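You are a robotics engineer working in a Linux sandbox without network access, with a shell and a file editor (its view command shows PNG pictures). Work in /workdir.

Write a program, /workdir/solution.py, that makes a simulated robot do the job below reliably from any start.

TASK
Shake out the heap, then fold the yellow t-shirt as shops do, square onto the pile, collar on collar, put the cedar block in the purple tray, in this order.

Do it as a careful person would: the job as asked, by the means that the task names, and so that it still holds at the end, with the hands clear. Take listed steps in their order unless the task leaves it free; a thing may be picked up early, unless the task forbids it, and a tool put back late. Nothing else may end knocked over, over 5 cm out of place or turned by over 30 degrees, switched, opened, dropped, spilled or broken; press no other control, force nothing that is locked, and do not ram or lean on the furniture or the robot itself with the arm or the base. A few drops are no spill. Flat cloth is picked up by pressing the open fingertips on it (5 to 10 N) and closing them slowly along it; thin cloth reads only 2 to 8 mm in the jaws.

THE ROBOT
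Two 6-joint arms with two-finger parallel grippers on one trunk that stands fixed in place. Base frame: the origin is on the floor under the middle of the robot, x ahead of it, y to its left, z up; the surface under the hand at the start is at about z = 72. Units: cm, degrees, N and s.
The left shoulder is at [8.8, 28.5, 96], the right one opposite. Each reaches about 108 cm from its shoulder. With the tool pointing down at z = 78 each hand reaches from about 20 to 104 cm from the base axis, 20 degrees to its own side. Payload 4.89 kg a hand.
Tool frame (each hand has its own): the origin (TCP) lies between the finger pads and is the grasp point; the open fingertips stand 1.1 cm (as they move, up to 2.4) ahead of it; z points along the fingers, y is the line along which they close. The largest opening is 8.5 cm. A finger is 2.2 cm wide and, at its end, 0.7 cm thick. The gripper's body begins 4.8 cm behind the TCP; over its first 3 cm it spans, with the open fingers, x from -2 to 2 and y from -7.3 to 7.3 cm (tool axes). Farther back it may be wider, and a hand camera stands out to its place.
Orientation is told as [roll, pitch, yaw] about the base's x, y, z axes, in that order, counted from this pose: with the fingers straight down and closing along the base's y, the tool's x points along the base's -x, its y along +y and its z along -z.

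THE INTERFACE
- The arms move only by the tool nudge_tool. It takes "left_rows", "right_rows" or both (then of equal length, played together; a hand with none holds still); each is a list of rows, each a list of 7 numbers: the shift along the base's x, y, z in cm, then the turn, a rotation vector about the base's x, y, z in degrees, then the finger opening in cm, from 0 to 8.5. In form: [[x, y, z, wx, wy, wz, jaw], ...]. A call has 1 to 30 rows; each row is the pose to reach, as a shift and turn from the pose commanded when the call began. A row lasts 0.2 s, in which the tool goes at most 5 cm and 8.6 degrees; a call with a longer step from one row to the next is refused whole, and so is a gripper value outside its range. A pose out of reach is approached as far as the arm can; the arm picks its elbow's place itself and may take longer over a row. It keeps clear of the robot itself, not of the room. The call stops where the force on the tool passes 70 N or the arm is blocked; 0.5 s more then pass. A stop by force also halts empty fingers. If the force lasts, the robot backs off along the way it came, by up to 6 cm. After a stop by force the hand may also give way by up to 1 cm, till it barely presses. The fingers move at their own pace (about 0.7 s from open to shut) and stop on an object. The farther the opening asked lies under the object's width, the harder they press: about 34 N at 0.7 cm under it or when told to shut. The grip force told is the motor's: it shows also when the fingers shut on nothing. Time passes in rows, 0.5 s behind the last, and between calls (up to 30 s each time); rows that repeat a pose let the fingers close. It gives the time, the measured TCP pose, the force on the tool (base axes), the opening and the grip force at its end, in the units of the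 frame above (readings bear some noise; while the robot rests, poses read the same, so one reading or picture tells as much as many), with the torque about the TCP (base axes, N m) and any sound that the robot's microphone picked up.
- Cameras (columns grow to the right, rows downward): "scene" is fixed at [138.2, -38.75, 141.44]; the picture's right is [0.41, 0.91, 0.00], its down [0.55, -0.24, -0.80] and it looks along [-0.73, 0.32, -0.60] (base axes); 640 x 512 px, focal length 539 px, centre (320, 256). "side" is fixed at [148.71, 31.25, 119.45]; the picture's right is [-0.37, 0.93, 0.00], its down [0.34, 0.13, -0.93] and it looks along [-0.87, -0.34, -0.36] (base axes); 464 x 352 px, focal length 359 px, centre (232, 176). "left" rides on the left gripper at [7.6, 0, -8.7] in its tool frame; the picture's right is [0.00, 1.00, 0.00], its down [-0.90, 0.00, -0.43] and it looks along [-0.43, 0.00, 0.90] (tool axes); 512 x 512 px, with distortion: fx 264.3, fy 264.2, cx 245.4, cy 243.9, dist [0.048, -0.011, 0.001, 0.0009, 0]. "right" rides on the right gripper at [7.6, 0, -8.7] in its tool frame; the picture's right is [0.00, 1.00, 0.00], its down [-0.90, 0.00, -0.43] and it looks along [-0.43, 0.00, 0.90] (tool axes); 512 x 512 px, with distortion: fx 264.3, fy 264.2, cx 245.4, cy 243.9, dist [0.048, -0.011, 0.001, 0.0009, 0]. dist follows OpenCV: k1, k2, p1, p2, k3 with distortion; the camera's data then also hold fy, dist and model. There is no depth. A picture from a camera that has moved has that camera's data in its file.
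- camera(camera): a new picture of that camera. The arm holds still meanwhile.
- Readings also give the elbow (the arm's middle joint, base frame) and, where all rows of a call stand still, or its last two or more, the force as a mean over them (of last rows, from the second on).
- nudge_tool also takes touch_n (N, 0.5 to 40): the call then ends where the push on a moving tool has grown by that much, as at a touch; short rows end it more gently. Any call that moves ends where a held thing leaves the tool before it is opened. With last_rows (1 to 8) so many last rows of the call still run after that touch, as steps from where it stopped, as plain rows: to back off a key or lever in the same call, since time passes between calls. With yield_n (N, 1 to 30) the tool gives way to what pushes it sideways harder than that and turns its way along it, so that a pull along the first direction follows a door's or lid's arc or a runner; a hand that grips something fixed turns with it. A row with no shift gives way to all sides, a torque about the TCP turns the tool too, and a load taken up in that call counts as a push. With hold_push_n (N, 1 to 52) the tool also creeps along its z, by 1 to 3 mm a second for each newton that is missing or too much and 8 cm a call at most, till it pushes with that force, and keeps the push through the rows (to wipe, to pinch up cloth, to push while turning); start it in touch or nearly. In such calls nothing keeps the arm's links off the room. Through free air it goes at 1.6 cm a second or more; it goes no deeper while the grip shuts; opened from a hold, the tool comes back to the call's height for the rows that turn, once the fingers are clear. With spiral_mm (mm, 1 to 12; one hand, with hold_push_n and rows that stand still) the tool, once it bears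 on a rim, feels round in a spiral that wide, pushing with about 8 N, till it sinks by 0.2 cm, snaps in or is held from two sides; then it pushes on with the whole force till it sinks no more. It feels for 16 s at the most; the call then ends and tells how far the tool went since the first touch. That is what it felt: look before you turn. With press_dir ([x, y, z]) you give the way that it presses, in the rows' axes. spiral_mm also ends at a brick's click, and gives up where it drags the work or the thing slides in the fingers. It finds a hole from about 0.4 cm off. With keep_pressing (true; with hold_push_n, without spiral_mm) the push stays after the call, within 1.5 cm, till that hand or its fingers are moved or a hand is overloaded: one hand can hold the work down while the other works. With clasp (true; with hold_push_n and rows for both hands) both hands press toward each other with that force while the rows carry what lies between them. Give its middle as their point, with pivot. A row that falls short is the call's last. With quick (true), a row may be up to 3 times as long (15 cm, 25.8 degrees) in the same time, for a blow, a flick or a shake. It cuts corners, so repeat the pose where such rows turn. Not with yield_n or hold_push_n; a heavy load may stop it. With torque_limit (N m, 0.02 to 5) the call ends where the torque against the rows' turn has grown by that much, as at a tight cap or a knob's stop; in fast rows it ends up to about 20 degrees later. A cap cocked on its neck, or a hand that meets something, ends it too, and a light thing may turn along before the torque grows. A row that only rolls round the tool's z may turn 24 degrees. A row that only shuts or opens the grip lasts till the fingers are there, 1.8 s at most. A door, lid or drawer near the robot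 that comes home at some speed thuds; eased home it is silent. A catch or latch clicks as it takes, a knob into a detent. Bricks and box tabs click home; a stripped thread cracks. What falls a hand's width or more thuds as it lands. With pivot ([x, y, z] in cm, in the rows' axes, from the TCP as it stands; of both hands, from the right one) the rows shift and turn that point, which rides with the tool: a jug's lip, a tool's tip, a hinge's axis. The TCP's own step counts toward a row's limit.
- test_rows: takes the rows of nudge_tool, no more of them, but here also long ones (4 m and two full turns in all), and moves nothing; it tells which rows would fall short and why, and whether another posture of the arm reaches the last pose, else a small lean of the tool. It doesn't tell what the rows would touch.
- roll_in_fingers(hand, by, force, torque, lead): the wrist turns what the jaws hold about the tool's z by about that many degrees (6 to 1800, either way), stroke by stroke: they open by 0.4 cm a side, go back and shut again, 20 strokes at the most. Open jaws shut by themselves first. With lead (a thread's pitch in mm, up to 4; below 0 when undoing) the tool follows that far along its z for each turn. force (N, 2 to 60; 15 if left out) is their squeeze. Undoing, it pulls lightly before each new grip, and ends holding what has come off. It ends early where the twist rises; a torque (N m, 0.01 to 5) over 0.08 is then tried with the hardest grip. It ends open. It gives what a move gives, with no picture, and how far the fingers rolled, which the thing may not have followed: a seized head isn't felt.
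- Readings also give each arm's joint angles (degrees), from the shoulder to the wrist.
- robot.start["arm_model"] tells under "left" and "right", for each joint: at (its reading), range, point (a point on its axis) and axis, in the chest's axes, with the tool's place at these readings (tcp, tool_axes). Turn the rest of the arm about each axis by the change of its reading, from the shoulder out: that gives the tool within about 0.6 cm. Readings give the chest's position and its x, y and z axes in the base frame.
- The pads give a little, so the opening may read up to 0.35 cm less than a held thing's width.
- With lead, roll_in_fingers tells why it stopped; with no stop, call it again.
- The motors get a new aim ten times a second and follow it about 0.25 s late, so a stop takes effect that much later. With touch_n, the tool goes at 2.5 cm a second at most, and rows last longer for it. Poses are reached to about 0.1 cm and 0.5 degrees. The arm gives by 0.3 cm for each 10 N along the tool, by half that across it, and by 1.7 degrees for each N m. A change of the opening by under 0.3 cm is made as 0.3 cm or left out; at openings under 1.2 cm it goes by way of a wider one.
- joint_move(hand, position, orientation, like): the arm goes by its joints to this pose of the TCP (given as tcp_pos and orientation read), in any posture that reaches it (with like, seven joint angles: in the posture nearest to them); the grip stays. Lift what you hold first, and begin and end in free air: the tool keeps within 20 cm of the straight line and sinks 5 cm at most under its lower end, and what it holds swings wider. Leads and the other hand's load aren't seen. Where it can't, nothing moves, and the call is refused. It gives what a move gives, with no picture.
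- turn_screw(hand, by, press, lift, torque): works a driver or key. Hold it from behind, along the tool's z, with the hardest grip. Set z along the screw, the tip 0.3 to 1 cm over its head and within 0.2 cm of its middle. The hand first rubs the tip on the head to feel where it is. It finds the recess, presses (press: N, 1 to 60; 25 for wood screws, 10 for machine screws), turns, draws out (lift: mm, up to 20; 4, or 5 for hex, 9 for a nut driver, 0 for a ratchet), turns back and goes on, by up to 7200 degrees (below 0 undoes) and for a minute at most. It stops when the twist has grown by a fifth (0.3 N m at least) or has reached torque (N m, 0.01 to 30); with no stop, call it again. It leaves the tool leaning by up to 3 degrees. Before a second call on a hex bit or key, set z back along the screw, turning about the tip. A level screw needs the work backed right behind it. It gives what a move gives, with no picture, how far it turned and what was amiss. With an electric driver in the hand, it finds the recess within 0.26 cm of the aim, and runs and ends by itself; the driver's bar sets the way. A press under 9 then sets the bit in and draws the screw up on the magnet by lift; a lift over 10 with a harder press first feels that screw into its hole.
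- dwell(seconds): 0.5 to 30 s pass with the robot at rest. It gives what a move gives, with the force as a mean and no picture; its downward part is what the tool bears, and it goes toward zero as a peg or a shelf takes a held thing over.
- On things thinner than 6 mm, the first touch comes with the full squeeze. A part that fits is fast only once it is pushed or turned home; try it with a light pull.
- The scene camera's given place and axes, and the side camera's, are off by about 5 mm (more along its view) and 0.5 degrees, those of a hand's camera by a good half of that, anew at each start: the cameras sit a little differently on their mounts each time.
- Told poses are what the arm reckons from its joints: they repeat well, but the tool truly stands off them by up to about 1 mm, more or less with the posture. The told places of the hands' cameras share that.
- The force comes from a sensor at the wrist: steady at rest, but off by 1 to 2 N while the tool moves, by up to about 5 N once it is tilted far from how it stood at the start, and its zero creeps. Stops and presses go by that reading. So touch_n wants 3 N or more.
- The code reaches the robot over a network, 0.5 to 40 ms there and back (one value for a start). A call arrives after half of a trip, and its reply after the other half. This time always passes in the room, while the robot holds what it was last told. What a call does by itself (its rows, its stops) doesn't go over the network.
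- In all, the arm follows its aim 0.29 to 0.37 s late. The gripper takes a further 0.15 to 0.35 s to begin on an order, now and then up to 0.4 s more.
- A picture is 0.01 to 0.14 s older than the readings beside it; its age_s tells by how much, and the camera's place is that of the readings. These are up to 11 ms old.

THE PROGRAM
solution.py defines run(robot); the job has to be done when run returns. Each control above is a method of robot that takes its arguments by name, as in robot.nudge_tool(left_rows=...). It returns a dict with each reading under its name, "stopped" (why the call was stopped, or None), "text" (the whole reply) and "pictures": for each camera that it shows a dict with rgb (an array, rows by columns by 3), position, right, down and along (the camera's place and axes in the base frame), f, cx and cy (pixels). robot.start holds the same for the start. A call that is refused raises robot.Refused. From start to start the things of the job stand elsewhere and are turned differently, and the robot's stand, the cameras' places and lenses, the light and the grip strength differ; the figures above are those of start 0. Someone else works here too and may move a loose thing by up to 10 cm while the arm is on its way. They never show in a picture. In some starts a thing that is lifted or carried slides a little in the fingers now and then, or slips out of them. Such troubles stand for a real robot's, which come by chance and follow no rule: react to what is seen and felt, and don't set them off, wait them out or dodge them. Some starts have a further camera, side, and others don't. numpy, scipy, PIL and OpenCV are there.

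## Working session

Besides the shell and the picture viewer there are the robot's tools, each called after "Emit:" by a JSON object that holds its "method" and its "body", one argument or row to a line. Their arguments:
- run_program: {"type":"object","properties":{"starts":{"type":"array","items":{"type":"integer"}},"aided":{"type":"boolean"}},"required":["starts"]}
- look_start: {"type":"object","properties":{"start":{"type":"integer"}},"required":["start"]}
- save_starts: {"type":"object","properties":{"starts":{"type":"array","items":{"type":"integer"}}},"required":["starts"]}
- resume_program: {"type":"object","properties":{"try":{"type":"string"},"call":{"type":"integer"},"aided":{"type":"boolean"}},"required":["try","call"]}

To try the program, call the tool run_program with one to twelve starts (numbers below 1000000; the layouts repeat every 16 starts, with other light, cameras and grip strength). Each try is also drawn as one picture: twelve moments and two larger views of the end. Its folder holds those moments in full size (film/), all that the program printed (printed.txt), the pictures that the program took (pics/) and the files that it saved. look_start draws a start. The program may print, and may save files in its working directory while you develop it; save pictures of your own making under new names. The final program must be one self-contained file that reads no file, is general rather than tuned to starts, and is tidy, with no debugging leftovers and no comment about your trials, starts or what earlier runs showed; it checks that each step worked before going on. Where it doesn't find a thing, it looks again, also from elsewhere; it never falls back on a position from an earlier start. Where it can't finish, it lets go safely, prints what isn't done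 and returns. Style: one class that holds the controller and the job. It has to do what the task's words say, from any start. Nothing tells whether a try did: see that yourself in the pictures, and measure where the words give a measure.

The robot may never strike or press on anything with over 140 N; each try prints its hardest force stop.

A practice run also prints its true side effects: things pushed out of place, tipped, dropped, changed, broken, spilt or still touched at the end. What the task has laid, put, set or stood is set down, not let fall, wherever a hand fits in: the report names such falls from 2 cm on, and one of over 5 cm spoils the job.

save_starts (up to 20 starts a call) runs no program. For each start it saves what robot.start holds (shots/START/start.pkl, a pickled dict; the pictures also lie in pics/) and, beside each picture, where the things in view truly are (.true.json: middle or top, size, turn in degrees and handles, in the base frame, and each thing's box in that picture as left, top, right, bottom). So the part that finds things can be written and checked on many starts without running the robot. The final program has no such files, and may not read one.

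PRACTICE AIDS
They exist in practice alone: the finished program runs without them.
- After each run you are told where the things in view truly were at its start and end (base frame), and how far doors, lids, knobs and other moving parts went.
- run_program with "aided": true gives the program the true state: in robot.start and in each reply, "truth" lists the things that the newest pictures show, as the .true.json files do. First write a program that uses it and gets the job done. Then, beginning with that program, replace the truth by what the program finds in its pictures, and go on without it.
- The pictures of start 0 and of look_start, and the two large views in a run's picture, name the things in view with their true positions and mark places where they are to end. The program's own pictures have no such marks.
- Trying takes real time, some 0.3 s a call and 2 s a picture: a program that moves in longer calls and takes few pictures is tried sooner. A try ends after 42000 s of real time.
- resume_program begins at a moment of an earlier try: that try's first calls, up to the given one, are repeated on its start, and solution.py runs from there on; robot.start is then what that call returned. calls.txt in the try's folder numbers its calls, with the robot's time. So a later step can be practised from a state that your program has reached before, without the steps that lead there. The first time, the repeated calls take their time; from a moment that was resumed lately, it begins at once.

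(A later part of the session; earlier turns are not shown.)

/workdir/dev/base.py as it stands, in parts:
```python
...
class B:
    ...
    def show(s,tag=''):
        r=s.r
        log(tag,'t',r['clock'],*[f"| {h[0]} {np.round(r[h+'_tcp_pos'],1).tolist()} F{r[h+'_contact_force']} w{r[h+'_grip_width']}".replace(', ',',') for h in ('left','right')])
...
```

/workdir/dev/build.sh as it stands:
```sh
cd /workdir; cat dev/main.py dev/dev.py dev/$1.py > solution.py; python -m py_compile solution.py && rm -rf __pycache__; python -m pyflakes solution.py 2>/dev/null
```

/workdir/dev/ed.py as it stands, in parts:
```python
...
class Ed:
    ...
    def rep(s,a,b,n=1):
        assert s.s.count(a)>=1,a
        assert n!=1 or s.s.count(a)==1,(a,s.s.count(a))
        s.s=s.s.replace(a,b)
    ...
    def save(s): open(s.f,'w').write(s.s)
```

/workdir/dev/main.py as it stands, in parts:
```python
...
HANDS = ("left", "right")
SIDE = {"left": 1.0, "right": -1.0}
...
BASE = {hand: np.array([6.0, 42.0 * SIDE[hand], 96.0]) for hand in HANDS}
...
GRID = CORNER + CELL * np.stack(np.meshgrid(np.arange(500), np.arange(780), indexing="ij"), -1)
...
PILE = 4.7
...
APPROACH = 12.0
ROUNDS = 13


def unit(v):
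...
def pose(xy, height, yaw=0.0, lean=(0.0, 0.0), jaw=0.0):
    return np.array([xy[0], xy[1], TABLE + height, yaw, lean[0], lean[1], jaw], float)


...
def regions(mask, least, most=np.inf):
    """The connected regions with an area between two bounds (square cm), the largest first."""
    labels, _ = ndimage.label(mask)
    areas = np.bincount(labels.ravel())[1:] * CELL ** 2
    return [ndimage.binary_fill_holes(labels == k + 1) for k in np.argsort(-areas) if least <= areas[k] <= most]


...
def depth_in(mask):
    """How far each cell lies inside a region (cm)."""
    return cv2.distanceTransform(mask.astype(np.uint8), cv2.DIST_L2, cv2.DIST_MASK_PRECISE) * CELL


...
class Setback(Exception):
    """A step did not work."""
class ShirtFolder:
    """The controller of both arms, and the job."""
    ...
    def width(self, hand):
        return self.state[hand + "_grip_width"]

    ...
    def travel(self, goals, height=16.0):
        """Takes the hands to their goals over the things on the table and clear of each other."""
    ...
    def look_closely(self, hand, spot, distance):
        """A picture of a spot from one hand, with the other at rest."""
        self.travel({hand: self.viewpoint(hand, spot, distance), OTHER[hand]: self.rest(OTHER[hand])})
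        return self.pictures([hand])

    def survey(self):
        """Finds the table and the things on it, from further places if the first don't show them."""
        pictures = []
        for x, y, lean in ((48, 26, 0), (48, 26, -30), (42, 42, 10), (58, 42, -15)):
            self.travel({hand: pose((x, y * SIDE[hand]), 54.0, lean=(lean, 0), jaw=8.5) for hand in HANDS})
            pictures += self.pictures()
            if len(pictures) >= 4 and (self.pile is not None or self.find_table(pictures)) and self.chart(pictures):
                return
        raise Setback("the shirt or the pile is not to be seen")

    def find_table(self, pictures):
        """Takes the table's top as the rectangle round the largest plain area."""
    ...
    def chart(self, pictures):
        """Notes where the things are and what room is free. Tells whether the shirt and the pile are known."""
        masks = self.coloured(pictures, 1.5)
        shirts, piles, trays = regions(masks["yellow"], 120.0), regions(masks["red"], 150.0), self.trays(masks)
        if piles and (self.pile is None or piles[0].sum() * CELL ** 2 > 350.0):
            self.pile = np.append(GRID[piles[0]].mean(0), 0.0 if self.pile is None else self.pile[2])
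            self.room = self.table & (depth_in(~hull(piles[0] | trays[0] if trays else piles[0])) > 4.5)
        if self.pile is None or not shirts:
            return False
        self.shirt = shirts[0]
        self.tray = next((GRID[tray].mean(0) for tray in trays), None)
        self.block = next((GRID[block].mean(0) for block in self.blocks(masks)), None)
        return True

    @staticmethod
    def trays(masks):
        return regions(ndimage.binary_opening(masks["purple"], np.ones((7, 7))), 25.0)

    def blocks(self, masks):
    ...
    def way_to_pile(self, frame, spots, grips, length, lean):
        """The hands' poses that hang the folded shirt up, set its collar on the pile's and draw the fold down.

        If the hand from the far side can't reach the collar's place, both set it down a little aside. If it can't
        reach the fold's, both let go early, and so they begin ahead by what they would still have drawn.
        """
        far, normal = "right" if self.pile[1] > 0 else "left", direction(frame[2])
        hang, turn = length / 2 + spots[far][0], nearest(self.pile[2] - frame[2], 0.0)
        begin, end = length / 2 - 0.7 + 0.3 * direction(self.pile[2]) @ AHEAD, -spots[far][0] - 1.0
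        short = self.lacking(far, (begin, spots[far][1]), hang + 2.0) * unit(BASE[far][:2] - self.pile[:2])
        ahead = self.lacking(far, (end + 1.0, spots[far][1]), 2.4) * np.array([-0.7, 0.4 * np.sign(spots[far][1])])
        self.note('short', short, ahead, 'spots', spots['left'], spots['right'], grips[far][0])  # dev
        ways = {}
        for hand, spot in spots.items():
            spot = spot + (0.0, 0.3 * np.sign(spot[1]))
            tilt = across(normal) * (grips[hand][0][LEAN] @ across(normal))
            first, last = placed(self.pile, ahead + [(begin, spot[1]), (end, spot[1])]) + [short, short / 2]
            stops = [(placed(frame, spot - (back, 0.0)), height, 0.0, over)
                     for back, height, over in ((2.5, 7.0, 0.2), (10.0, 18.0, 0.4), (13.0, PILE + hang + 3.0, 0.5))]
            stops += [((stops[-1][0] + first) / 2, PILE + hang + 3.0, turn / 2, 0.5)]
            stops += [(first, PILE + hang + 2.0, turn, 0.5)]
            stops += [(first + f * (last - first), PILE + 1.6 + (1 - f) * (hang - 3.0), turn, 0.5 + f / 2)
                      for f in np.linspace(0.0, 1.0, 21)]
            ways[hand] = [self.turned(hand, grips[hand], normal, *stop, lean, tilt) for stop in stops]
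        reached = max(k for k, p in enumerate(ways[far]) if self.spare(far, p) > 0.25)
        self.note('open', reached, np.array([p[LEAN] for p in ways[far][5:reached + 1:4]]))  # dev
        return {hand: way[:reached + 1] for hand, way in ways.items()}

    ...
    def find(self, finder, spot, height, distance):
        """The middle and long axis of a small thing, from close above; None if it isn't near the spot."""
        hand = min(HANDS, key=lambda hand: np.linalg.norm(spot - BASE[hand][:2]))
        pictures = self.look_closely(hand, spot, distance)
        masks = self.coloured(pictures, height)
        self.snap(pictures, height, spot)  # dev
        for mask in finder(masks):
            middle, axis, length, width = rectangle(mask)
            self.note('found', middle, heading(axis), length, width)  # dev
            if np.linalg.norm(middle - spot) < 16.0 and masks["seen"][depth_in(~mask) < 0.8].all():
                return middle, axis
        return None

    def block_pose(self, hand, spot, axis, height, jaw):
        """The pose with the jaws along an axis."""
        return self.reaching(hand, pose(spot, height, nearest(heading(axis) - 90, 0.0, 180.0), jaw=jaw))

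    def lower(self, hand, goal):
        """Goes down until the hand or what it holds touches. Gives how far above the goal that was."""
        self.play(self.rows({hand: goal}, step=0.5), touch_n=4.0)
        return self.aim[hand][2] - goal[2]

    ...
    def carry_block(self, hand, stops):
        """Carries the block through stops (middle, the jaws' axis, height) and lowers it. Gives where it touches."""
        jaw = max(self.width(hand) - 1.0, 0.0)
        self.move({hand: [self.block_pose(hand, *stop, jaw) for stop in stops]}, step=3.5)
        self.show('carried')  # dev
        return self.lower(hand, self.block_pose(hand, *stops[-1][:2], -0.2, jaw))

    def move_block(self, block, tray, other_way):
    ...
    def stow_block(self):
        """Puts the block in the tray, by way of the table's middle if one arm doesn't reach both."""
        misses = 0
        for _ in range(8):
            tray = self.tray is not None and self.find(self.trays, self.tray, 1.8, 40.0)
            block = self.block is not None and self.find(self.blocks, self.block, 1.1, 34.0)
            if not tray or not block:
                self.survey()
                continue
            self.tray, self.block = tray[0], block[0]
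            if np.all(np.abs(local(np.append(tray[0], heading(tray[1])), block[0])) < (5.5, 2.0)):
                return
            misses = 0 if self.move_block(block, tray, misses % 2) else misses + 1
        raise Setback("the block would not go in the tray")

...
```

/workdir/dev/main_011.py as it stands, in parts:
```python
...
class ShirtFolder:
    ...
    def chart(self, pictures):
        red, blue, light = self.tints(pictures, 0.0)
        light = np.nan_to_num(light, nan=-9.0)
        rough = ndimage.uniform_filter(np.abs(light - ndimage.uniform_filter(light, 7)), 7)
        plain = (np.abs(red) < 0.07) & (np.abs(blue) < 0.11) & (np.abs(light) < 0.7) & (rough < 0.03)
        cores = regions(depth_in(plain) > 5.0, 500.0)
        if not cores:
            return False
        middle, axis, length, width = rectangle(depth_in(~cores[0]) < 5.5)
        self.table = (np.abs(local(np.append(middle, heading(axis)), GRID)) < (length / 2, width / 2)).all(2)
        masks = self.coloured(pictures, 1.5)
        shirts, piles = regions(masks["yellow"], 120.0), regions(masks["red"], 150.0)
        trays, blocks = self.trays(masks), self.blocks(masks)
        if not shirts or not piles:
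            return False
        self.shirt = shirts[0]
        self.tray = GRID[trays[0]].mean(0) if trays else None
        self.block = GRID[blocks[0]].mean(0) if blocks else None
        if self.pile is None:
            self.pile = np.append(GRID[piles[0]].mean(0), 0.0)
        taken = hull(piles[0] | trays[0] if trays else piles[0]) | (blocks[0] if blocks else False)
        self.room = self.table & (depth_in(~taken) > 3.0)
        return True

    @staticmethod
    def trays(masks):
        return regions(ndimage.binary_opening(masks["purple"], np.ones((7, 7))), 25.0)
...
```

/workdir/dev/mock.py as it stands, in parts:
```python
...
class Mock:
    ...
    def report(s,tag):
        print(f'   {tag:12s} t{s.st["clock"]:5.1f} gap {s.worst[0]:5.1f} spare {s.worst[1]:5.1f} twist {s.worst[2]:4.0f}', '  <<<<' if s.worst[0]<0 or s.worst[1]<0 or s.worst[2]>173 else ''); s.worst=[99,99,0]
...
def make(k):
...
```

View /workdir/dev/m0.png

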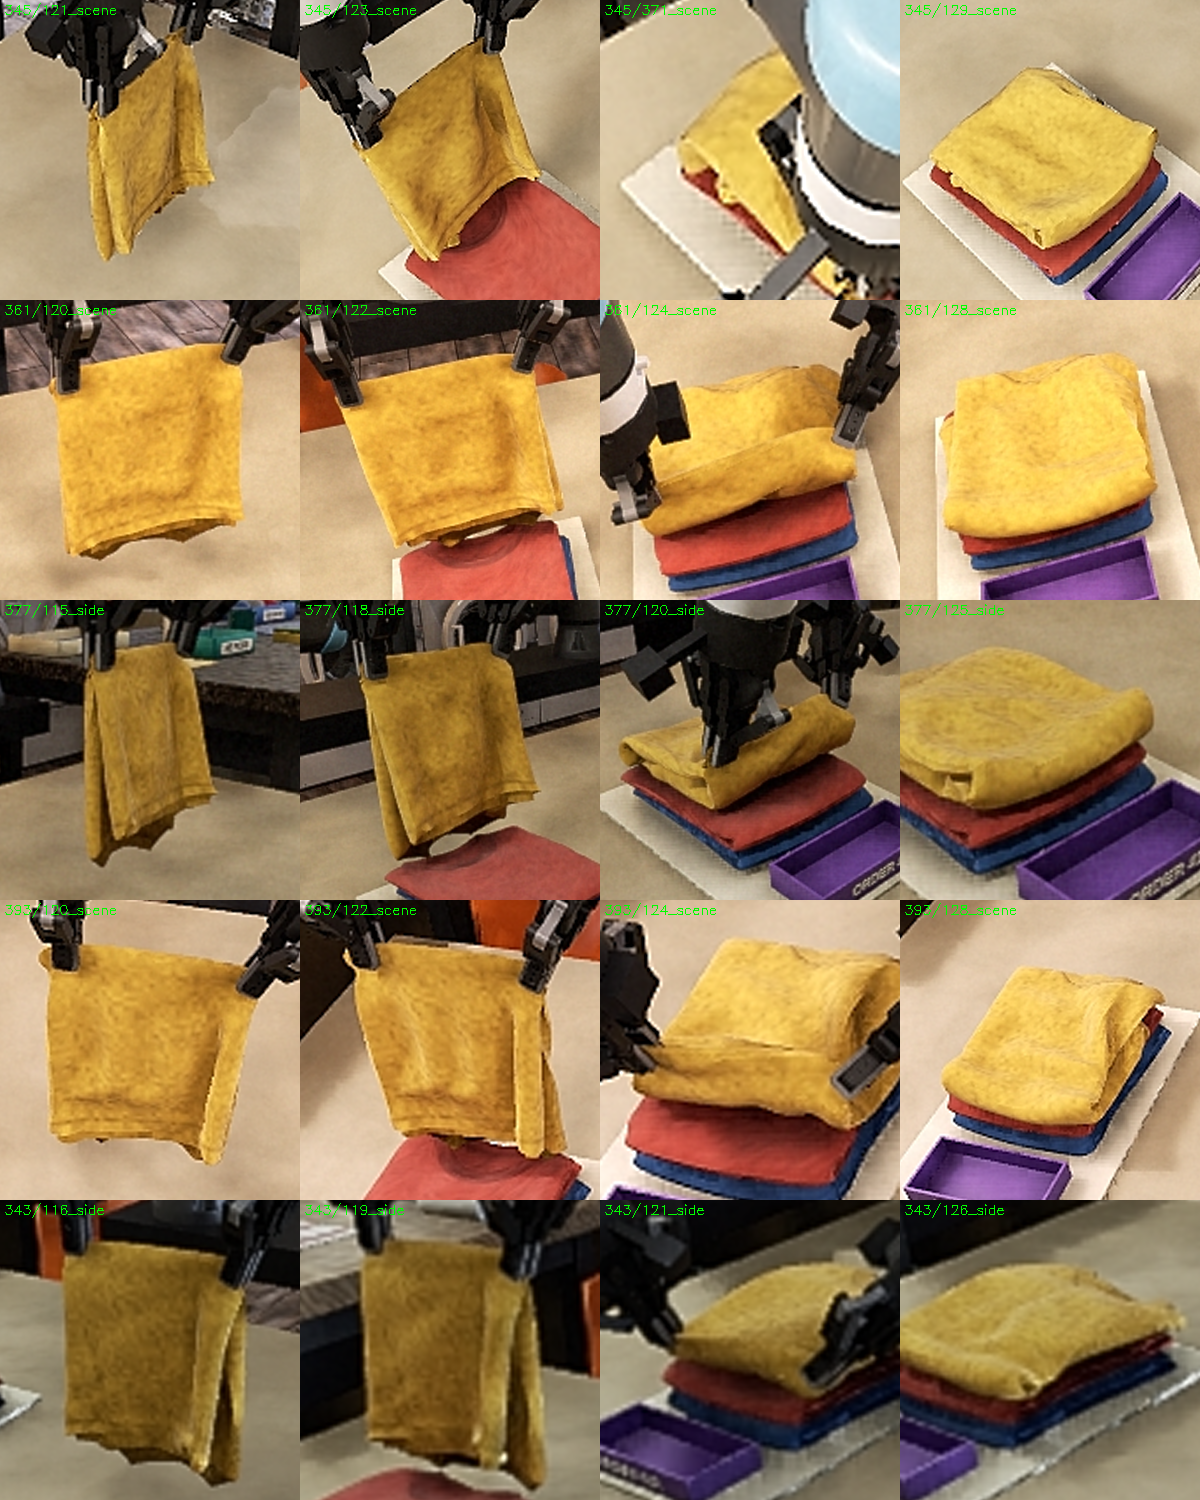

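View /workdir/dev/o.png

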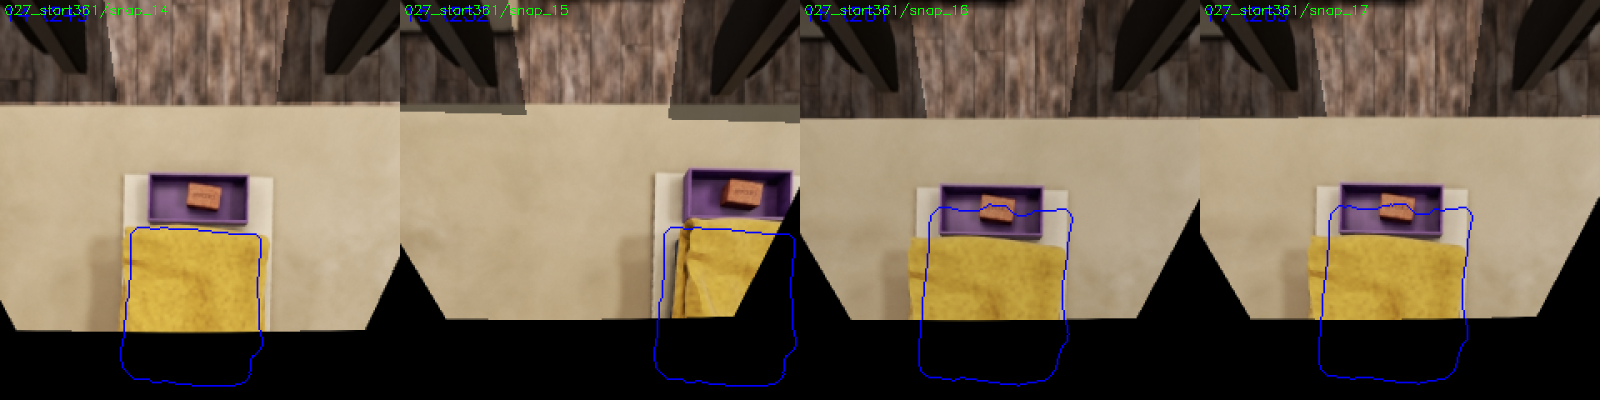

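```bash
cd /workdir/dev; cat ed.py; cat > e51.py <<'EOF'
from ed import *
e=Ed()
e.rep('''        pictures = []
        for x, y, lean in ((48, 26, 0), (48, 26, -30), (42, 42, 10), (58, 42, -15)):
            self.travel({hand: pose((x, y * SIDE[hand]), 54.0, lean=(lean, 0), jaw=8.5) for hand in HANDS})
            pictures += self.pictures()
            if len(pictures) >= 4 and (self.pile is not None or self.find_table(pictures)) and self.chart(pictures):
                return
        raise Setback("the shirt or the pile is not to be seen")
''','''        pictures, missing = [], ["pile"]
        for x, y, lean in ((48, 26, 0), (48, 26, -30), (42, 42, 10), (68, 40, -25)):
            self.travel({hand: pose((x, y * SIDE[hand]), 54.0, lean=(lean, 0), jaw=8.5) for hand in HANDS})
            pictures += self.pictures()
            if len(pictures) >= 4 and (self.pile is not None or self.find_table(pictures)):
                missing = self.chart(pictures)
            if not missing:
                return
        if missing[0] in ("pile", "shirt"):
            raise Setback("the %s is not to be seen" % missing[0])
''')
e.rep('''        """Notes where the things are and what room is free. Tells whether the shirt and the pile are known."""''',
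'''        """Notes where the things are and what room is free. Names the things that don't show."""''')
e.rep('''        if self.pile is None or not shirts:
            return False
        self.shirt = shirts[0]
        self.tray = next((GRID[tray].mean(0) for tray in trays), None)
        self.block = next((GRID[block].mean(0) for block in self.blocks(masks)), None)
        return True
''','''        if self.pile is None:
            return ["pile"]
        blocks = self.blocks(masks)
        self.shirt = next(iter(shirts), self.shirt)
        self.tray = next((GRID[tray].mean(0) for tray in trays), self.tray)
        self.block = next((GRID[block].mean(0) for block in blocks), self.block)
        return [name for name, found in (("shirt", shirts), ("tray", trays), ("block", blocks)) if not found]
''')
e.rep('''        return regions(ndimage.binary_opening(masks["purple"], np.ones((7, 7))), 25.0)
''','''        """The solid purple regions, joined across what lies in them."""
        solid = ndimage.binary_opening(ndimage.binary_fill_holes(masks["purple"]), np.ones((7, 7)))
        return regions(solid | (depth_in(depth_in(~solid) < 4.0) > 4.0), 25.0)
''')
e.rep('''        hand = min(HANDS, key=lambda hand: np.linalg.norm(spot - BASE[hand][:2]))
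        pictures = self.look_closely(hand, spot, distance)
''','''        if spot is None:
            return None
        hand = min(HANDS, key=lambda hand: np.linalg.norm(spot - BASE[hand][:2]))
        pictures = self.look_closely(hand, spot, distance)
''')
e.rep('''            tray = self.tray is not None and self.find(self.trays, self.tray, 1.8, 40.0)
            block = self.block is not None and self.find(self.blocks, self.block, 1.1, 34.0)
''','''            tray = self.find(self.trays, self.tray, 1.8, 40.0)
            block = self.find(self.blocks, self.block, 1.1, 34.0) or self.find(self.blocks, self.tray, 1.1, 34.0)
''')
e.rep('''        return self.lower(hand, self.block_pose(hand, *stops[-1][:2], -0.2, jaw))
''','''        above = self.lower(hand, self.block_pose(hand, *stops[-1][:2], -0.2, jaw))
        if self.width(hand) < jaw + 0.3:
            raise Setback("the block slipped out of the fingers")
        return above
''')
e.rep('''            stops += [(first + f * (last - first), PILE + 1.6 + (1 - f) * (hang - 3.0), turn, 0.5 + f / 2)
                      for f in np.linspace(0.0, 1.0, 21)]
''','''            for f in np.linspace(0.0, 1.0, 21):
                drawn = f + BULGE * f * (1 - f) ** 3
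                stops.append((first + drawn * (last - first), PILE + 1.6 + (1 - f) * (hang - 3.0), turn, 0.5 + f / 2))
''')
e.rep('''np.array([-0.7, 0.4 * np.sign(spots[far][1])])''','''np.array([-FORE, 0.4 * np.sign(spots[far][1])])''')
e.rep('''ROUNDS = 13
''','''ROUNDS = 13
BULGE, FORE = 1.6, 0.5
''')
e.save()
EOF
python e51.py; cat mock.py | head -80; grep -h "open" ../runs/027_start3{45,61,77,93}/log.txt | cut -c1-200 | awk 'NR%4==1'
```

```text
import re
class Ed:
    def __init__(s,f='main.py'): s.f=f; s.s=open(f).read()
    def rep(s,a,b,n=1):
        assert s.s.count(a)>=1,a
        assert n!=1 or s.s.count(a)==1,(a,s.s.count(a))
        s.s=s.s.replace(a,b)
    def func(s,name,new):
        m=re.search(r'^    (@staticmethod\n    )?def %s\(.*?(?=^    (@staticmethod|def |# ----)|^\ndef |\Z)'%name,s.s,re.S|re.M)
        assert m,name
        s.s=s.s[:m.start()]+(new.strip('\n')+'\n\n' if new else '')+s.s[m.end():]
    def save(s): open(s.f,'w').write(s.s)
import sys,time,pickle; sys.path.insert(0,'/workdir/dev')
from main import *
import main
np.set_printoptions(precision=1,suppress=True,linewidth=200)
class Mock:
    class Refused(Exception): pass
    def __init__(s,k):
        s.start=pickle.load(open(f'/workdir/shots/{k}/start.pkl','rb')); s.st=dict(s.start); s.st['stopped']=None; s.st['text']=''
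        s.P={h:np.array(s.st[h+'_tcp_pos'],float) for h in HANDS}; s.R={h:Rotation.from_euler('xyz',s.st[h+'_orientation'],degrees=True) for h in HANDS}
        s.J={h:8.5 for h in HANDS}; s.worst=[99,99,0]; s.floor=72.2; s.check=True
    def nudge_tool(s,quick=False,touch_n=None,**k):
        n=len(next(iter(k.values()))); assert n<=30
        if touch_n: n=min(n,2)
        P0=dict(s.P); R0=dict(s.R)
        for i in range(n):
            for h in HANDS:
                if h+'_rows' in k:
                    r=np.array(k[h+'_rows'][i]); p=P0[h]+r[:3]; R=Rotation.from_rotvec(r[3:6],degrees=True)*R0[h]; f=3 if quick else 1
                    assert np.linalg.norm(p-s.P[h])<=5*f and np.degrees((R*s.R[h].inv()).magnitude())<=8.6*f,('step',h,i,p-s.P[h])
                    s.P[h],s.R[h],s.J[h]=p,R,r[6]
                s.st[h+'_tcp_pos']=s.P[h].tolist(); s.st[h+'_orientation']=s.R[h].as_euler('xyz',degrees=True).tolist()
            s.b.state=s.st
            s.q={h:s.b.measured(h,shifted(getattr(s,'q',s.b.aim)[h],jaw=s.J[h])) for h in HANDS}
            if s.check:
                s.worst=[min(s.worst[0],s.b.gap(s.q)),min(s.worst[1],*[s.b.spare(h,s.q[h]) for h in HANDS]),max(s.worst[2],*[abs(s.b.twist(h,s.q[h])) for h in HANDS])]
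        for h in HANDS:
            s.st[h+'_contact_force']=[0,0,max(0,33*(s.floor-s.q[h][2]))]; s.st[h+'_grip_width']=max(s.J[h],.4)
        s.st['clock']+=n*.2+.5; s.st['stopped']='touch' if touch_n else None
        return dict(s.st)
    def report(s,tag):
        print(f'   {tag:12s} t{s.st["clock"]:5.1f} gap {s.worst[0]:5.1f} spare {s.worst[1]:5.1f} twist {s.worst[2]:4.0f}', '  <<<<' if s.worst[0]<0 or s.worst[1]<0 or s.worst[2]>173 else ''); s.worst=[99,99,0]
def poly(frame,pts):
    m=np.zeros(GRID.shape[:2],np.uint8); cv2.fillPoly(m,[np.round(cells(placed(np.array(frame,float),pts)).T[:,::-1]).astype(np.int32)],1); return m>0

for n in ("note","show","odd","snap","peek"): setattr(ShirtFolder,n,lambda s,*a:None)
def truth(k):
    import glob,json
    T={}
    for d in glob.glob('/workdir/shots/*'):
        if int(d.split('/')[-1])%16==k%16:
            for f in glob.glob(d+'/pics/*.true.json'):
                for t in json.load(open(f))['things']: T[t['name']]=t
    return T
def make(k):
    r=Mock(k); b=ShirtFolder(r); r.b=b; T=truth(k)
    A=k%16 in (0,2,5,6,7,8,9,12)
    c=T['folded red t-shirt']['centre'][:2] if 'folded red t-shirt' in T else (77.2,-40.5)
    b.pile=np.array([*c,-178 if A else 2.]); b.size=np.array([22.9,19.])
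    box=lambda a,b_,c,d:poly(b.pile,[(a,c),(b_,c),(b_,d),(a,d)])
    b.table=poly((*c,180 if A else 0),[(-30.3,-92),(48,-92),(48,31.5),(-30.3,31.5)])
    b.room=b.table&(depth_in(~hull(box(-12,12,-10,10)|box(-21,-13,-7.5,7.5)))>4.5)
    b.tray=placed(b.pile,(-17.1,0)); b.block=np.array(T['cedar block']['centre'][:2])
    b.shirt=poly((0,0,0),np.array(T['yellow t-shirt']['corners'])[:,:2]); b.shirt=depth_in(~b.shirt)<2
    b.pictures=lambda hands=HANDS:None; b.see_heap=lambda h,z:b.look_closely(h,GRID[b.shirt].mean(0),44.)
    b.travel({h:b.rest(h) for h in HANDS}); r.report('start')
    return r,b
[ 1352 179.0] open 20 [[-5.8, 27.8], [-7.7, 32.6], [-13.4, 36.0], [-23.4, 38.5]]
[ 3182 458.0] open 21 [[-4.7, 27.4], [-6.5, 32.2], [-12.1, 35.7], [-21.5, 38.1], [-46.3, 42.2]]
[ 4504 668.0] open 21 [[-5.3, 28.2], [-7.5, 33.0], [-13.0, 36.2], [-22.1, 38.4], [-46.0, 42.5]]
[ 1346 172.4] open 21 [[-4.0, 27.6], [-6.2, 32.4], [-12.2, 35.7], [-21.9, 38.0], [-46.6, 42.1]]
[ 1351 169.0] open 20 [[-4.9, 27.4], [-7.1, 32.5], [-12.8, 35.9], [-23.4, 38.5]]
[ 1338 173.5] open 21 [[-4.5, 27.4], [-6.8, 32.4], [-12.1, 35.6], [-22.1, 38.1], [-46.5, 42.1]]
```

```bash
cd /workdir/dev; cat > r8.py <<'EOF'
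def run(robot):
    import traceback, os
    global BULGE, FORE
    b = ShirtFolder(robot); n = int(os.getcwd().split('start')[-1])
    BULGE, FORE = [(1.5, 0.5), (2.2, 0.4)][n // 16 % 2]
    b.note('VARIANT', BULGE, FORE)
    real = b.square_up
    def lenient():
        try: real()
        except Setback as s: b.note('WOULD REDO', s)
    b.square_up = lenient
    try:
        b.run()
        b.note('extra survey'); b.tray = b.block = None; b.survey(); b.note('seen', b.tray, b.block)
    except Exception: b.note(traceback.format_exc())
    b.note('END')
EOF
cat > t43.py <<'EOF'
from mock import *
r,b=make(217)
for x, y, lean in ((48, 26, 0), (48, 26, -30), (42, 42, 10), (68, 40, -25)):
    b.travel({hand: pose((x, y * SIDE[hand]), 54.0, lean=(lean, 0), jaw=8.5) for hand in HANDS}); r.report(str(x)); print(b.aim['left'])
EOF
python t43.py; timeout 560 python t5.py 211 217 2>&1 | grep "carry\|<<<\|Error"; cd ..; sh dev/build.sh r8
```

```text
   start        t  2.3 gap  33.5 spare  21.9 twist   22 
   48           t  4.2 gap  35.2 spare  17.3 twist   18 
[ 48.   26.  126.    0.    0.    0.    8.5]
   48           t  5.5 gap  36.7 spare  20.1 twist    4 
[ 48.   26.  126.    0.  -30.    0.    8.5]
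   42           t  7.0 gap  38.1 spare  18.4 twist   19 
[ 42.   42.  126.    0.   10.    0.    8.5]
   68           t  8.7 gap  40.0 spare  18.0 twist   18 
[ 68.   40.  126.    0.  -25.    0.    8.5]
   carry        t314.9 gap   2.1 spare   0.6 twist  114 
   carry        t312.1 gap   7.0 spare   0.6 twist  109 
```

Emit:
{"method": "run_program", "body": {
  "starts": [409,425,441,457,473,489,505,521,402,419,410,421]
}}

```text
start 409: the program ran to its end; ended at 261 s after 136 calls; force stops 0; side effects: none; picture: runs/028_start409/film.png
truly, at the start (base frame, cm): yellow t-shirt middle [71.4, 32.4, 75.2], its own corners (two of the hem, then the upper outer ends) [[72.7, 40.3, 72.1], [71.9, 33.0, 72.1], [60.8, 29.6, 72.1], [80.1, 36.2, 72.1]], the middle of its top edge [67.5, 24.7, 72.5], 21% lying open; cedar block middle [95.6, 30.4, 73.1], turned 71.0 degrees; purple tray top [98.0, -40.4, 72.6], turned 89.0 degrees; folded red t-shirt middle [80.8, -40.5, 75.7], turned 90.0 degrees; folded blue t-shirt middle [81.4, -39.9, 73.6], turned 87.0 degrees; yellow cleaning cloth middle [32.7, 67.7, 88.1], its own corners [[43.1, 75.7, 88.2], [23.4, 76.3, 88.1], [22.7, 60.4, 88.1], [42.3, 59.8, 88.1]], 100% lying open
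truly, at the end (base frame, cm): yellow t-shirt middle [81.5, -39.7, 78.3], its own corners (two of the hem, then the upper outer ends) [[74.4, -44.2, 77.2], [75.4, -33.9, 77.5], [76.8, -33.6, 77.9], [79.5, -41.1, 77.3]], the middle of its top edge [69.3, -39.2, 76.5], 27% lying open; cedar block middle [98.0, -40.3, 73.7], turned 90.0 degrees; purple tray top [98.0, -40.4, 72.6], turned 89.0 degrees

start 425: the program ran to its end; ended at 259 s after 136 calls; force stops 0; side effects: none; picture: runs/028_start425/film.png
truly, at the start (base frame, cm): yellow t-shirt middle [71.4, 32.4, 75.2], its own corners (two of the hem, then the upper outer ends) [[72.7, 40.3, 72.1], [71.9, 33.0, 72.1], [60.8, 29.6, 72.1], [80.1, 36.2, 72.1]], the middle of its top edge [67.5, 24.7, 72.5], 21% lying open; cedar block middle [95.6, 30.4, 73.1], turned 71.0 degrees; purple tray top [98.0, -40.4, 72.6], turned 89.0 degrees
truly, at the end (base frame, cm): yellow t-shirt middle [81.7, -39.3, 78.2], its own corners (two of the hem, then the upper outer ends) [[73.9, -45.4, 77.6], [75.2, -34.4, 77.7], [79.4, -35.7, 77.7], [80.1, -41.0, 77.2]], the middle of its top edge [69.4, -38.5, 76.7], 28% lying open; cedar block middle [97.8, -40.4, 73.7], turned 88.0 degrees; purple tray top [98.0, -40.4, 72.6], turned 89.0 degrees

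start 441: the program ran to its end; ended at 279 s after 144 calls; force stops 0; side effects: none; picture: runs/028_start441/film.png
truly, at the start (base frame, cm): yellow t-shirt middle [71.4, 32.4, 75.2], its own corners (two of the hem, then the upper outer ends) [[72.7, 40.3, 72.1], [71.9, 33.0, 72.1], [60.8, 29.7, 72.1], [80.1, 36.2, 72.1]], the middle of its top edge [67.4, 24.7, 72.5], 21% lying open; cedar block middle [95.6, 30.4, 73.1], turned 71.0 degrees; purple tray top [98.0, -40.4, 72.6], turned 89.0 degrees; folded red t-shirt middle [80.9, -40.5, 75.7], turned 90.0 degrees; folded blue t-shirt middle [81.4, -39.9, 73.6], turned 87.0 degrees; order board middle [85.2, -40.1, 73.5], turned 89.0 degrees
truly, at the end (base frame, cm): yellow t-shirt middle [81.2, -39.2, 78.2], its own corners (two of the hem, then the upper outer ends) [[73.8, -46.6, 78.1], [75.1, -34.8, 78.0], [76.0, -34.3, 78.1], [76.0, -42.7, 77.1]], the middle of its top edge [69.0, -38.7, 76.1], 28% lying open; cedar block middle [97.8, -40.6, 73.7], turned -179.0 degrees; purple tray top [98.0, -40.4, 72.6], turned 89.0 degrees

start 457: the program ran to its end; ended at 259 s after 131 calls; force stops 0; side effects: none; picture: runs/028_start457/film.png
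truly, at the start (base frame, cm): yellow t-shirt middle [71.4, 32.4, 75.2], its own corners (two of the hem, then the upper outer ends) [[72.7, 40.3, 72.1], [71.9, 33.0, 72.1], [60.8, 29.6, 72.1], [80.1, 36.2, 72.1]], the middle of its top edge [67.5, 24.7, 72.5], 21% lying open; cedar block middle [95.6, 30.4, 73.1], turned 71.0 degrees; purple tray top [98.0, -40.4, 72.6], turned 89.0 degrees; yellow cleaning cloth middle [32.7, 67.7, 88.1], its own corners [[43.1, 75.7, 88.2], [23.4, 76.3, 88.1], [22.7, 60.4, 88.1], [42.3, 59.8, 88.1]], 100% lying open
truly, at the end (base frame, cm): yellow t-shirt middle [81.9, -39.9, 78.4], its own corners (two of the hem, then the upper outer ends) [[74.5, -46.2, 77.6], [76.1, -35.2, 77.4], [76.7, -34.8, 77.7], [76.4, -42.9, 77.1]], the middle of its top edge [70.5, -38.8, 76.9], 28% lying open; cedar block middle [98.1, -40.8, 73.7], turned 90.0 degrees; purple tray top [98.0, -40.4, 72.6], turned 89.0 degrees

start 473: the program ran to its end; ended at 299 s after 154 calls; force stops 0; side effects: none; picture: runs/028_start473/film.png
truly, at the start (base frame, cm): yellow t-shirt middle [71.4, 32.4, 75.2], its own corners (two of the hem, then the upper outer ends) [[72.7, 40.3, 72.1], [71.9, 33.0, 72.1], [60.8, 29.6, 72.1], [80.1, 36.2, 72.1]], the middle of its top edge [67.5, 24.7, 72.5], 21% lying open; cedar block middle [95.6, 30.4, 73.1], turned 71.0 degrees; purple tray top [98.0, -40.4, 72.6], turned 89.0 degrees; yellow cleaning cloth middle [32.7, 67.7, 88.1], its own corners [[43.1, 75.7, 88.2], [23.4, 76.3, 88.1], [22.7, 60.4, 88.1], [42.3, 59.8, 88.1]], 100% lying open
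truly, at the end (base frame, cm): yellow t-shirt middle [81.8, -39.7, 78.3], its own corners (two of the hem, then the upper outer ends) [[75.0, -44.7, 77.3], [74.9, -36.7, 77.3], [78.0, -37.0, 79.1], [78.8, -43.6, 78.6]], the middle of its top edge [71.7, -38.1, 76.9], 27% lying open; cedar block middle [97.7, -40.6, 73.7], turned 88.0 degrees; purple tray top [98.0, -40.4, 72.6], turned 89.0 degrees
Setback: an arm was held up: stopped in row 18 (right hand): the held thing left the tool; the commanded pose is now the measured one
Setback: an arm was held up: stopped in row 6 (right hand): the held thing left the tool; the commanded pose is now the measured one

start 489: the program ran to its end; ended at 278 s after 144 calls; force stops 0; side effects: none; picture: runs/028_start489/film.png
truly, at the start (base frame, cm): yellow t-shirt middle [71.4, 32.4, 75.2], its own corners (two of the hem, then the upper outer ends) [[72.7, 40.3, 72.1], [71.9, 33.0, 72.1], [60.8, 29.6, 72.1], [80.1, 36.2, 72.1]], the middle of its top edge [67.5, 24.7, 72.5], 21% lying open; cedar block middle [95.6, 30.4, 73.1], turned 71.0 degrees; purple tray top [98.0, -40.4, 72.6], turned 89.0 degrees
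truly, at the end (base frame, cm): yellow t-shirt middle [82.6, -39.7, 78.6], its own corners (two of the hem, then the upper outer ends) [[75.0, -45.0, 78.1], [75.7, -35.0, 77.1], [79.8, -35.5, 78.8], [77.0, -42.7, 78.6]], the middle of its top edge [70.4, -39.1, 77.4], 26% lying open; cedar block middle [98.0, -40.3, 73.7], turned 91.0 degrees; purple tray top [98.0, -40.4, 72.6], turned 89.0 degrees

start 505: the program ran to its end; ended at 293 s after 155 calls; force stops 0; side effects: none; picture: runs/028_start505/film.png
truly, at the start (base frame, cm): yellow t-shirt middle [71.4, 32.4, 75.2], its own corners (two of the hem, then the upper outer ends) [[72.7, 40.3, 72.1], [71.9, 33.0, 72.1], [60.8, 29.6, 72.1], [80.1, 36.2, 72.1]], the middle of its top edge [67.5, 24.7, 72.5], 21% lying open; cedar block middle [95.6, 30.4, 73.1], turned 71.0 degrees; purple tray top [98.0, -40.4, 72.6], turned 89.0 degrees
truly, at the end (base frame, cm): yellow t-shirt middle [82.1, -40.3, 78.6], its own corners (two of the hem, then the upper outer ends) [[74.5, -45.2, 77.4], [75.7, -37.0, 77.3], [79.9, -37.8, 79.0], [77.0, -45.5, 78.6]], the middle of its top edge [72.5, -39.4, 76.9], 24% lying open; cedar block middle [98.2, -40.5, 73.7], turned 89.0 degrees; purple tray top [98.0, -40.4, 72.6], turned 89.0 degrees
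Setback: an arm was held up: stopped in row 13 (left hand): the held thing left the tool; the commanded pose is now the measured one

start 521: the program ran to its end; ended at 321 s after 177 calls; force stops 0; side effects: none; picture: runs/028_start521/film.png
truly, at the start (base frame, cm): yellow t-shirt middle [71.4, 32.4, 75.2], its own corners (two of the hem, then the upper outer ends) [[72.7, 40.3, 72.1], [71.9, 33.0, 72.1], [60.8, 29.7, 72.1], [80.1, 36.2, 72.1]], the middle of its top edge [67.4, 24.7, 72.5], 21% lying open; cedar block middle [95.6, 30.4, 73.1], turned 71.0 degrees; purple tray top [98.0, -40.4, 72.6], turned 89.0 degrees; yellow cleaning cloth middle [32.7, 67.8, 88.1], its own corners [[43.1, 75.7, 88.2], [23.4, 76.3, 88.1], [22.6, 60.5, 88.1], [42.3, 59.8, 88.1]], 100% lying open
truly, at the end (base frame, cm): yellow t-shirt middle [81.4, -39.4, 78.2], its own corners (two of the hem, then the upper outer ends) [[74.4, -42.6, 77.6], [75.2, -34.9, 77.4], [76.1, -35.5, 77.6], [77.1, -43.2, 78.5]], the middle of its top edge [69.9, -39.2, 76.9], 27% lying open; cedar block middle [98.2, -40.4, 73.7], turned 90.0 degrees; purple tray top [98.0, -40.4, 72.6], turned 89.0 degrees
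Setback: an arm was held up: stopped in row 11 (right hand): the held thing left the tool; the commanded pose is now the measured one
Setback: an arm was held up: stopped in row 9 (right hand): the held thing left the tool; the commanded pose is now the measured one

start 402: the program ran to its end; ended at 257 s after 131 calls; force stops 0; side effects: none; picture: runs/028_start402/film.png
truly, at the start (base frame, cm): yellow t-shirt middle [68.1, 33.0, 75.2], its own corners (two of the hem, then the upper outer ends) [[68.7, 40.9, 72.1], [68.5, 33.6, 72.1], [57.6, 29.5, 72.1], [76.5, 37.3, 72.1]], the middle of its top edge [64.6, 25.0, 72.5], 21% lying open; cedar block middle [92.2, 31.0, 73.1], turned 110.0 degrees; purple tray top [94.3, -40.0, 72.6], turned 90.0 degrees; yellow cleaning cloth middle [27.7, 67.7, 88.1], its own corners [[38.1, 75.7, 88.2], [18.4, 76.3, 88.1], [17.7, 60.4, 88.1], [37.3, 59.8, 88.1]], 100% lying open
truly, at the end (base frame, cm): yellow t-shirt middle [78.2, -40.4, 78.3], its own corners (two of the hem, then the upper outer ends) [[71.1, -44.3, 77.8], [72.0, -36.6, 78.0], [75.2, -35.9, 78.6], [72.2, -45.1, 77.8]], the middle of its top edge [67.5, -39.5, 76.9], 25% lying open; cedar block middle [94.9, -40.3, 73.7], turned 90.0 degrees; purple tray top [94.3, -40.0, 72.6], turned 90.0 degrees

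start 419: the program ran to its end; ended at 220 s after 115 calls; force stops 0; side effects: none; picture: runs/028_start419/film.png
truly, at the start (base frame, cm): yellow t-shirt middle [64.2, -18.2, 75.2], its own corners (two of the hem, then the upper outer ends) [[62.5, -25.9, 72.1], [63.7, -18.7, 72.1], [75.0, -16.1, 72.1], [55.3, -21.4, 72.1]], the middle of its top edge [68.7, -10.7, 72.5], 21% lying open; cedar block middle [37.6, -9.8, 73.1], turned -61.0 degrees; purple tray top [37.6, 60.1, 72.6], turned -90.0 degrees; folded red t-shirt middle [54.7, 60.6, 75.7], turned -89.0 degrees; folded blue t-shirt middle [54.1, 60.0, 73.6], turned -91.0 degrees; order board middle [50.4, 60.1, 73.5], turned -90.0 degrees
truly, at the end (base frame, cm): yellow t-shirt middle [52.6, 60.2, 78.1], its own corners (two of the hem, then the upper outer ends) [[60.9, 64.4, 77.9], [59.9, 54.8, 77.3], [56.3, 56.4, 77.6], [54.7, 64.2, 78.3]], the middle of its top edge [64.8, 62.3, 76.9], 29% lying open; cedar block middle [37.5, 60.1, 73.7], turned -90.0 degrees; purple tray top [37.6, 60.1, 72.6], turned -90.0 degrees

start 410: the program ran to its end; ended at 249 s after 134 calls; force stops 0; side effects: none; picture: runs/028_start410/film.png
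truly, at the start (base frame, cm): yellow t-shirt middle [88.7, -39.6, 75.2], its own corners (two of the hem, then the upper outer ends) [[88.7, -47.5, 72.1], [88.3, -40.2, 72.1], [98.8, -35.1, 72.1], [80.7, -44.7, 72.1]], the middle of its top edge [91.4, -31.3, 72.5], 20% lying open; cedar block middle [66.0, -33.0, 73.1], turned -115.0 degrees; purple tray top [60.7, 35.0, 72.6], turned -90.0 degrees; order board middle [73.5, 35.0, 73.5], turned -90.0 degrees; folded red t-shirt middle [77.8, 35.5, 75.7], turned -89.0 degrees; folded blue t-shirt middle [77.3, 34.9, 73.6], turned -91.0 degrees
truly, at the end (base frame, cm): yellow t-shirt middle [77.5, 35.6, 78.2], its own corners (two of the hem, then the upper outer ends) [[86.0, 40.5, 77.2], [83.4, 28.9, 77.5], [81.2, 30.4, 77.7], [81.0, 38.1, 77.3]], the middle of its top edge [89.6, 36.2, 76.7], 28% lying open; cedar block middle [60.8, 35.0, 73.7], turned -90.0 degrees; purple tray top [60.7, 35.0, 72.6], turned -90.0 degrees

start 421: the program ran to its end; ended at 259 s after 133 calls; force stops 0; side effects: none; picture: runs/028_start421/film.png
truly, at the start (base frame, cm): yellow t-shirt middle [68.9, 38.9, 75.2], its own corners (two of the hem, then the upper outer ends) [[67.5, 46.7, 72.1], [69.1, 39.6, 72.1], [59.6, 32.9, 72.1], [75.9, 45.2, 72.1]], the middle of its top edge [67.5, 30.3, 72.5], 21% lying open; cedar block middle [88.9, 32.3, 73.1], turned 97.0 degrees; purple tray top [94.3, -35.0, 72.6], turned 90.0 degrees; yellow cleaning cloth middle [27.7, 72.7, 88.1], its own corners [[38.1, 80.7, 88.2], [18.4, 81.3, 88.1], [17.7, 65.4, 88.1], [37.3, 64.8, 88.1]], 100% lying open
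truly, at the end (base frame, cm): yellow t-shirt middle [78.4, -35.4, 78.2], its own corners (two of the hem, then the upper outer ends) [[70.3, -39.5, 77.3], [71.5, -32.1, 78.0], [74.1, -30.7, 78.5], [72.8, -39.0, 78.9]], the middle of its top edge [67.0, -35.7, 77.0], 27% lying open; cedar block middle [94.5, -35.5, 73.7], turned 90.0 degrees; purple tray top [94.3, -35.0, 72.6], turned 90.0 degrees
```

```bash
cd /workdir; cat > dev/sum.sh <<'EOF'
cd /workdir; for d in $(ls -d runs/$1_start* | sort -t t -k3 -n); do echo "== $d ($((${d##*start}%16)))"; grep -h "VARIANT\|package\|on pile\|SETBACK\|WOULD\|seen\|Error" $d/log.txt | cut -c14-200; grep -h "front" $d/log.txt | tail -1 | cut -c14-26; done
EOF
sh dev/sum.sh 028; python dev/fin.py 028 300 6 "on pile:0:0,on pile:0:1"
```

```text
== runs/028_start402 (2)
 VARIANT 2.2 0.4
 package [74.1, 0.6, -175.0] [21.9, 18.0] 0.07
 on pile [0.2, -0.2] -3.73 [22.9, 18.0] 0.09 [[-0.2, -0.6], [0.1, 0.2]] 0.65
 seen [97.0, -40.4] [96.2, -40.8]
 front [54.29
== runs/028_start409 (9)
 VARIANT 2.2 0.4
 package [74.2, 1.5, -176.4] [22.1, 18.6] 0.07
 on pile [0.9, -0.9] -3.03 [24.4, 18.3] 0.1 [[1.4, -0.9], [-0.1, 0.9]] 0.44
 seen [100.5, -40.6] [99.3, -40.6]
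 front [71.40
== runs/028_start410 (10)
 VARIANT 2.2 0.4
 package [62.7, -3.0, 1.4] [22.6, 18.5] 0.07
 on pile [0.6, -0.2] -1.64 [22.3, 19.2] 0.1 [[0.7, -0.2], [-0.5, 0.4]] 1.08
 seen [61.6, 35.0] [61.7, 35.0]
 front [41.70
== runs/028_start419 (3)
 VARIANT 1.5 0.5
 package [55.9, -2.5, -0.2] [22.3, 18.1] 0.04
 on pile [-0.8, -0.9] 2.35 [23.8, 20.0] 0.14 [[-0.2, -0.3], [1.1, 1.1]] 1.82
 WOULD REDO the shirt on the pile is not neat
 seen [37.3, 60.2] [36.9, 60.0]
 front [8.199
== runs/028_start421 (5)
 VARIANT 1.5 0.5
 package [74.4, 0.7, -177.9] [21.6, 18.2] 0.05
 on pile [0.3, -0.2] -1.78 [22.8, 18.3] 0.09 [[0.1, -0.6], [-0.1, 0.1]] 0.79
 seen [96.8, -35.3] [96.0, -36.3]
 front [59.40
== runs/028_start425 (9)
 VARIANT 1.5 0.5
 package [74.1, 1.1, -178.6] [22.1, 18.3] 0.07
 on pile [0.4, -1.4] -2.45 [24.2, 19.1] 0.08 [[0.7, -1.6], [0.2, 1.5]] 0.54
 seen [100.9, -40.9] [99.5, -41.0]
 front [62.40
== runs/028_start441 (9)
 VARIANT 2.2 0.4
 package [73.6, 0.6, -179.4] [22.3, 18.1] 0.07
 on pile [0.8, -1.3] -2.43 [23.9, 18.6] 0.09 [[1.1, -1.4], [-0.3, 1.2]] 0.68
 seen [99.9, -41.4] [99.6, -40.9]
 front [50.20
== runs/028_start457 (9)
 VARIANT 1.5 0.5
 package [74.5, 0.1, -177.6] [21.5, 18.7] 0.05
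 on pile [0.3, -0.5] -2.23 [24.1, 18.7] 0.09 [[0.6, -0.5], [0.4, 0.4]] 0.52
 seen [101.2, -41.7] [99.9, -41.6]
 front [77.80
== runs/028_start473 (9)
 VARIANT 2.2 0.4
 package [73.1, 0.4, -180.2] [21.8, 18.3] 0.05
 on pile [0.1, -0.8] 0.28 [23.0, 18.1] 0.08 [[0.1, -1.1], [0.1, 0.5]] 0.45
 SETBACK an arm was held up: stopped in row 18 (right hand): the held thing left the tool; the commanded pose is now the measured one
 SETBACK an arm was held up: stopped in row 6 (right hand): the held thing left the tool; the commanded pose is now the measured one
 seen [100.1, -41.2] [98.6, -41.3]
 front [54.90
== runs/028_start489 (9)
 VARIANT 1.5 0.5
 package [73.7, 1.2, -176.3] [21.9, 18.3] 0.06
 on pile [-0.3, -0.6] 1.35 [23.3, 17.9] 0.08 [[-0.2, -1.2], [0.2, -0.1]] 0.39
 seen [101.5, -40.3] [100.4, -40.2]
 front [58.90
== runs/028_start505 (9)
 VARIANT 2.2 0.4
 package [74.5, 0.2, -176.8] [21.5, 17.8] 0.07
 on pile [-0.7, -0.2] 4.41 [22.5, 17.5] 0.12 [[-1.0, -0.7], [0.2, -0.0]] 1.1
 SETBACK an arm was held up: stopped in row 13 (left hand): the held thing left the tool; the commanded pose is now the measured one
 seen [100.3, -40.9] [99.3, -40.9]
 front [40.0]
== runs/028_start521 (9)
 VARIANT 1.5 0.5
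 package [73.2, 1.3, -179.6] [22.3, 18.0] 0.06
 on pile [0.7, -0.9] -0.21 [24.2, 18.5] 0.1 [[1.3, -1.2], [-0.1, 0.7]] 0.54
 SETBACK an arm was held up: stopped in row 11 (right hand): the held thing left the tool; the commanded pose is now the measured one
 SETBACK an arm was held up: stopped in row 9 (right hand): the held thing left the tool; the commanded pose is now the measured one
 seen [100.3, -40.9] [99.5, -41.1]
 front [50.79
```

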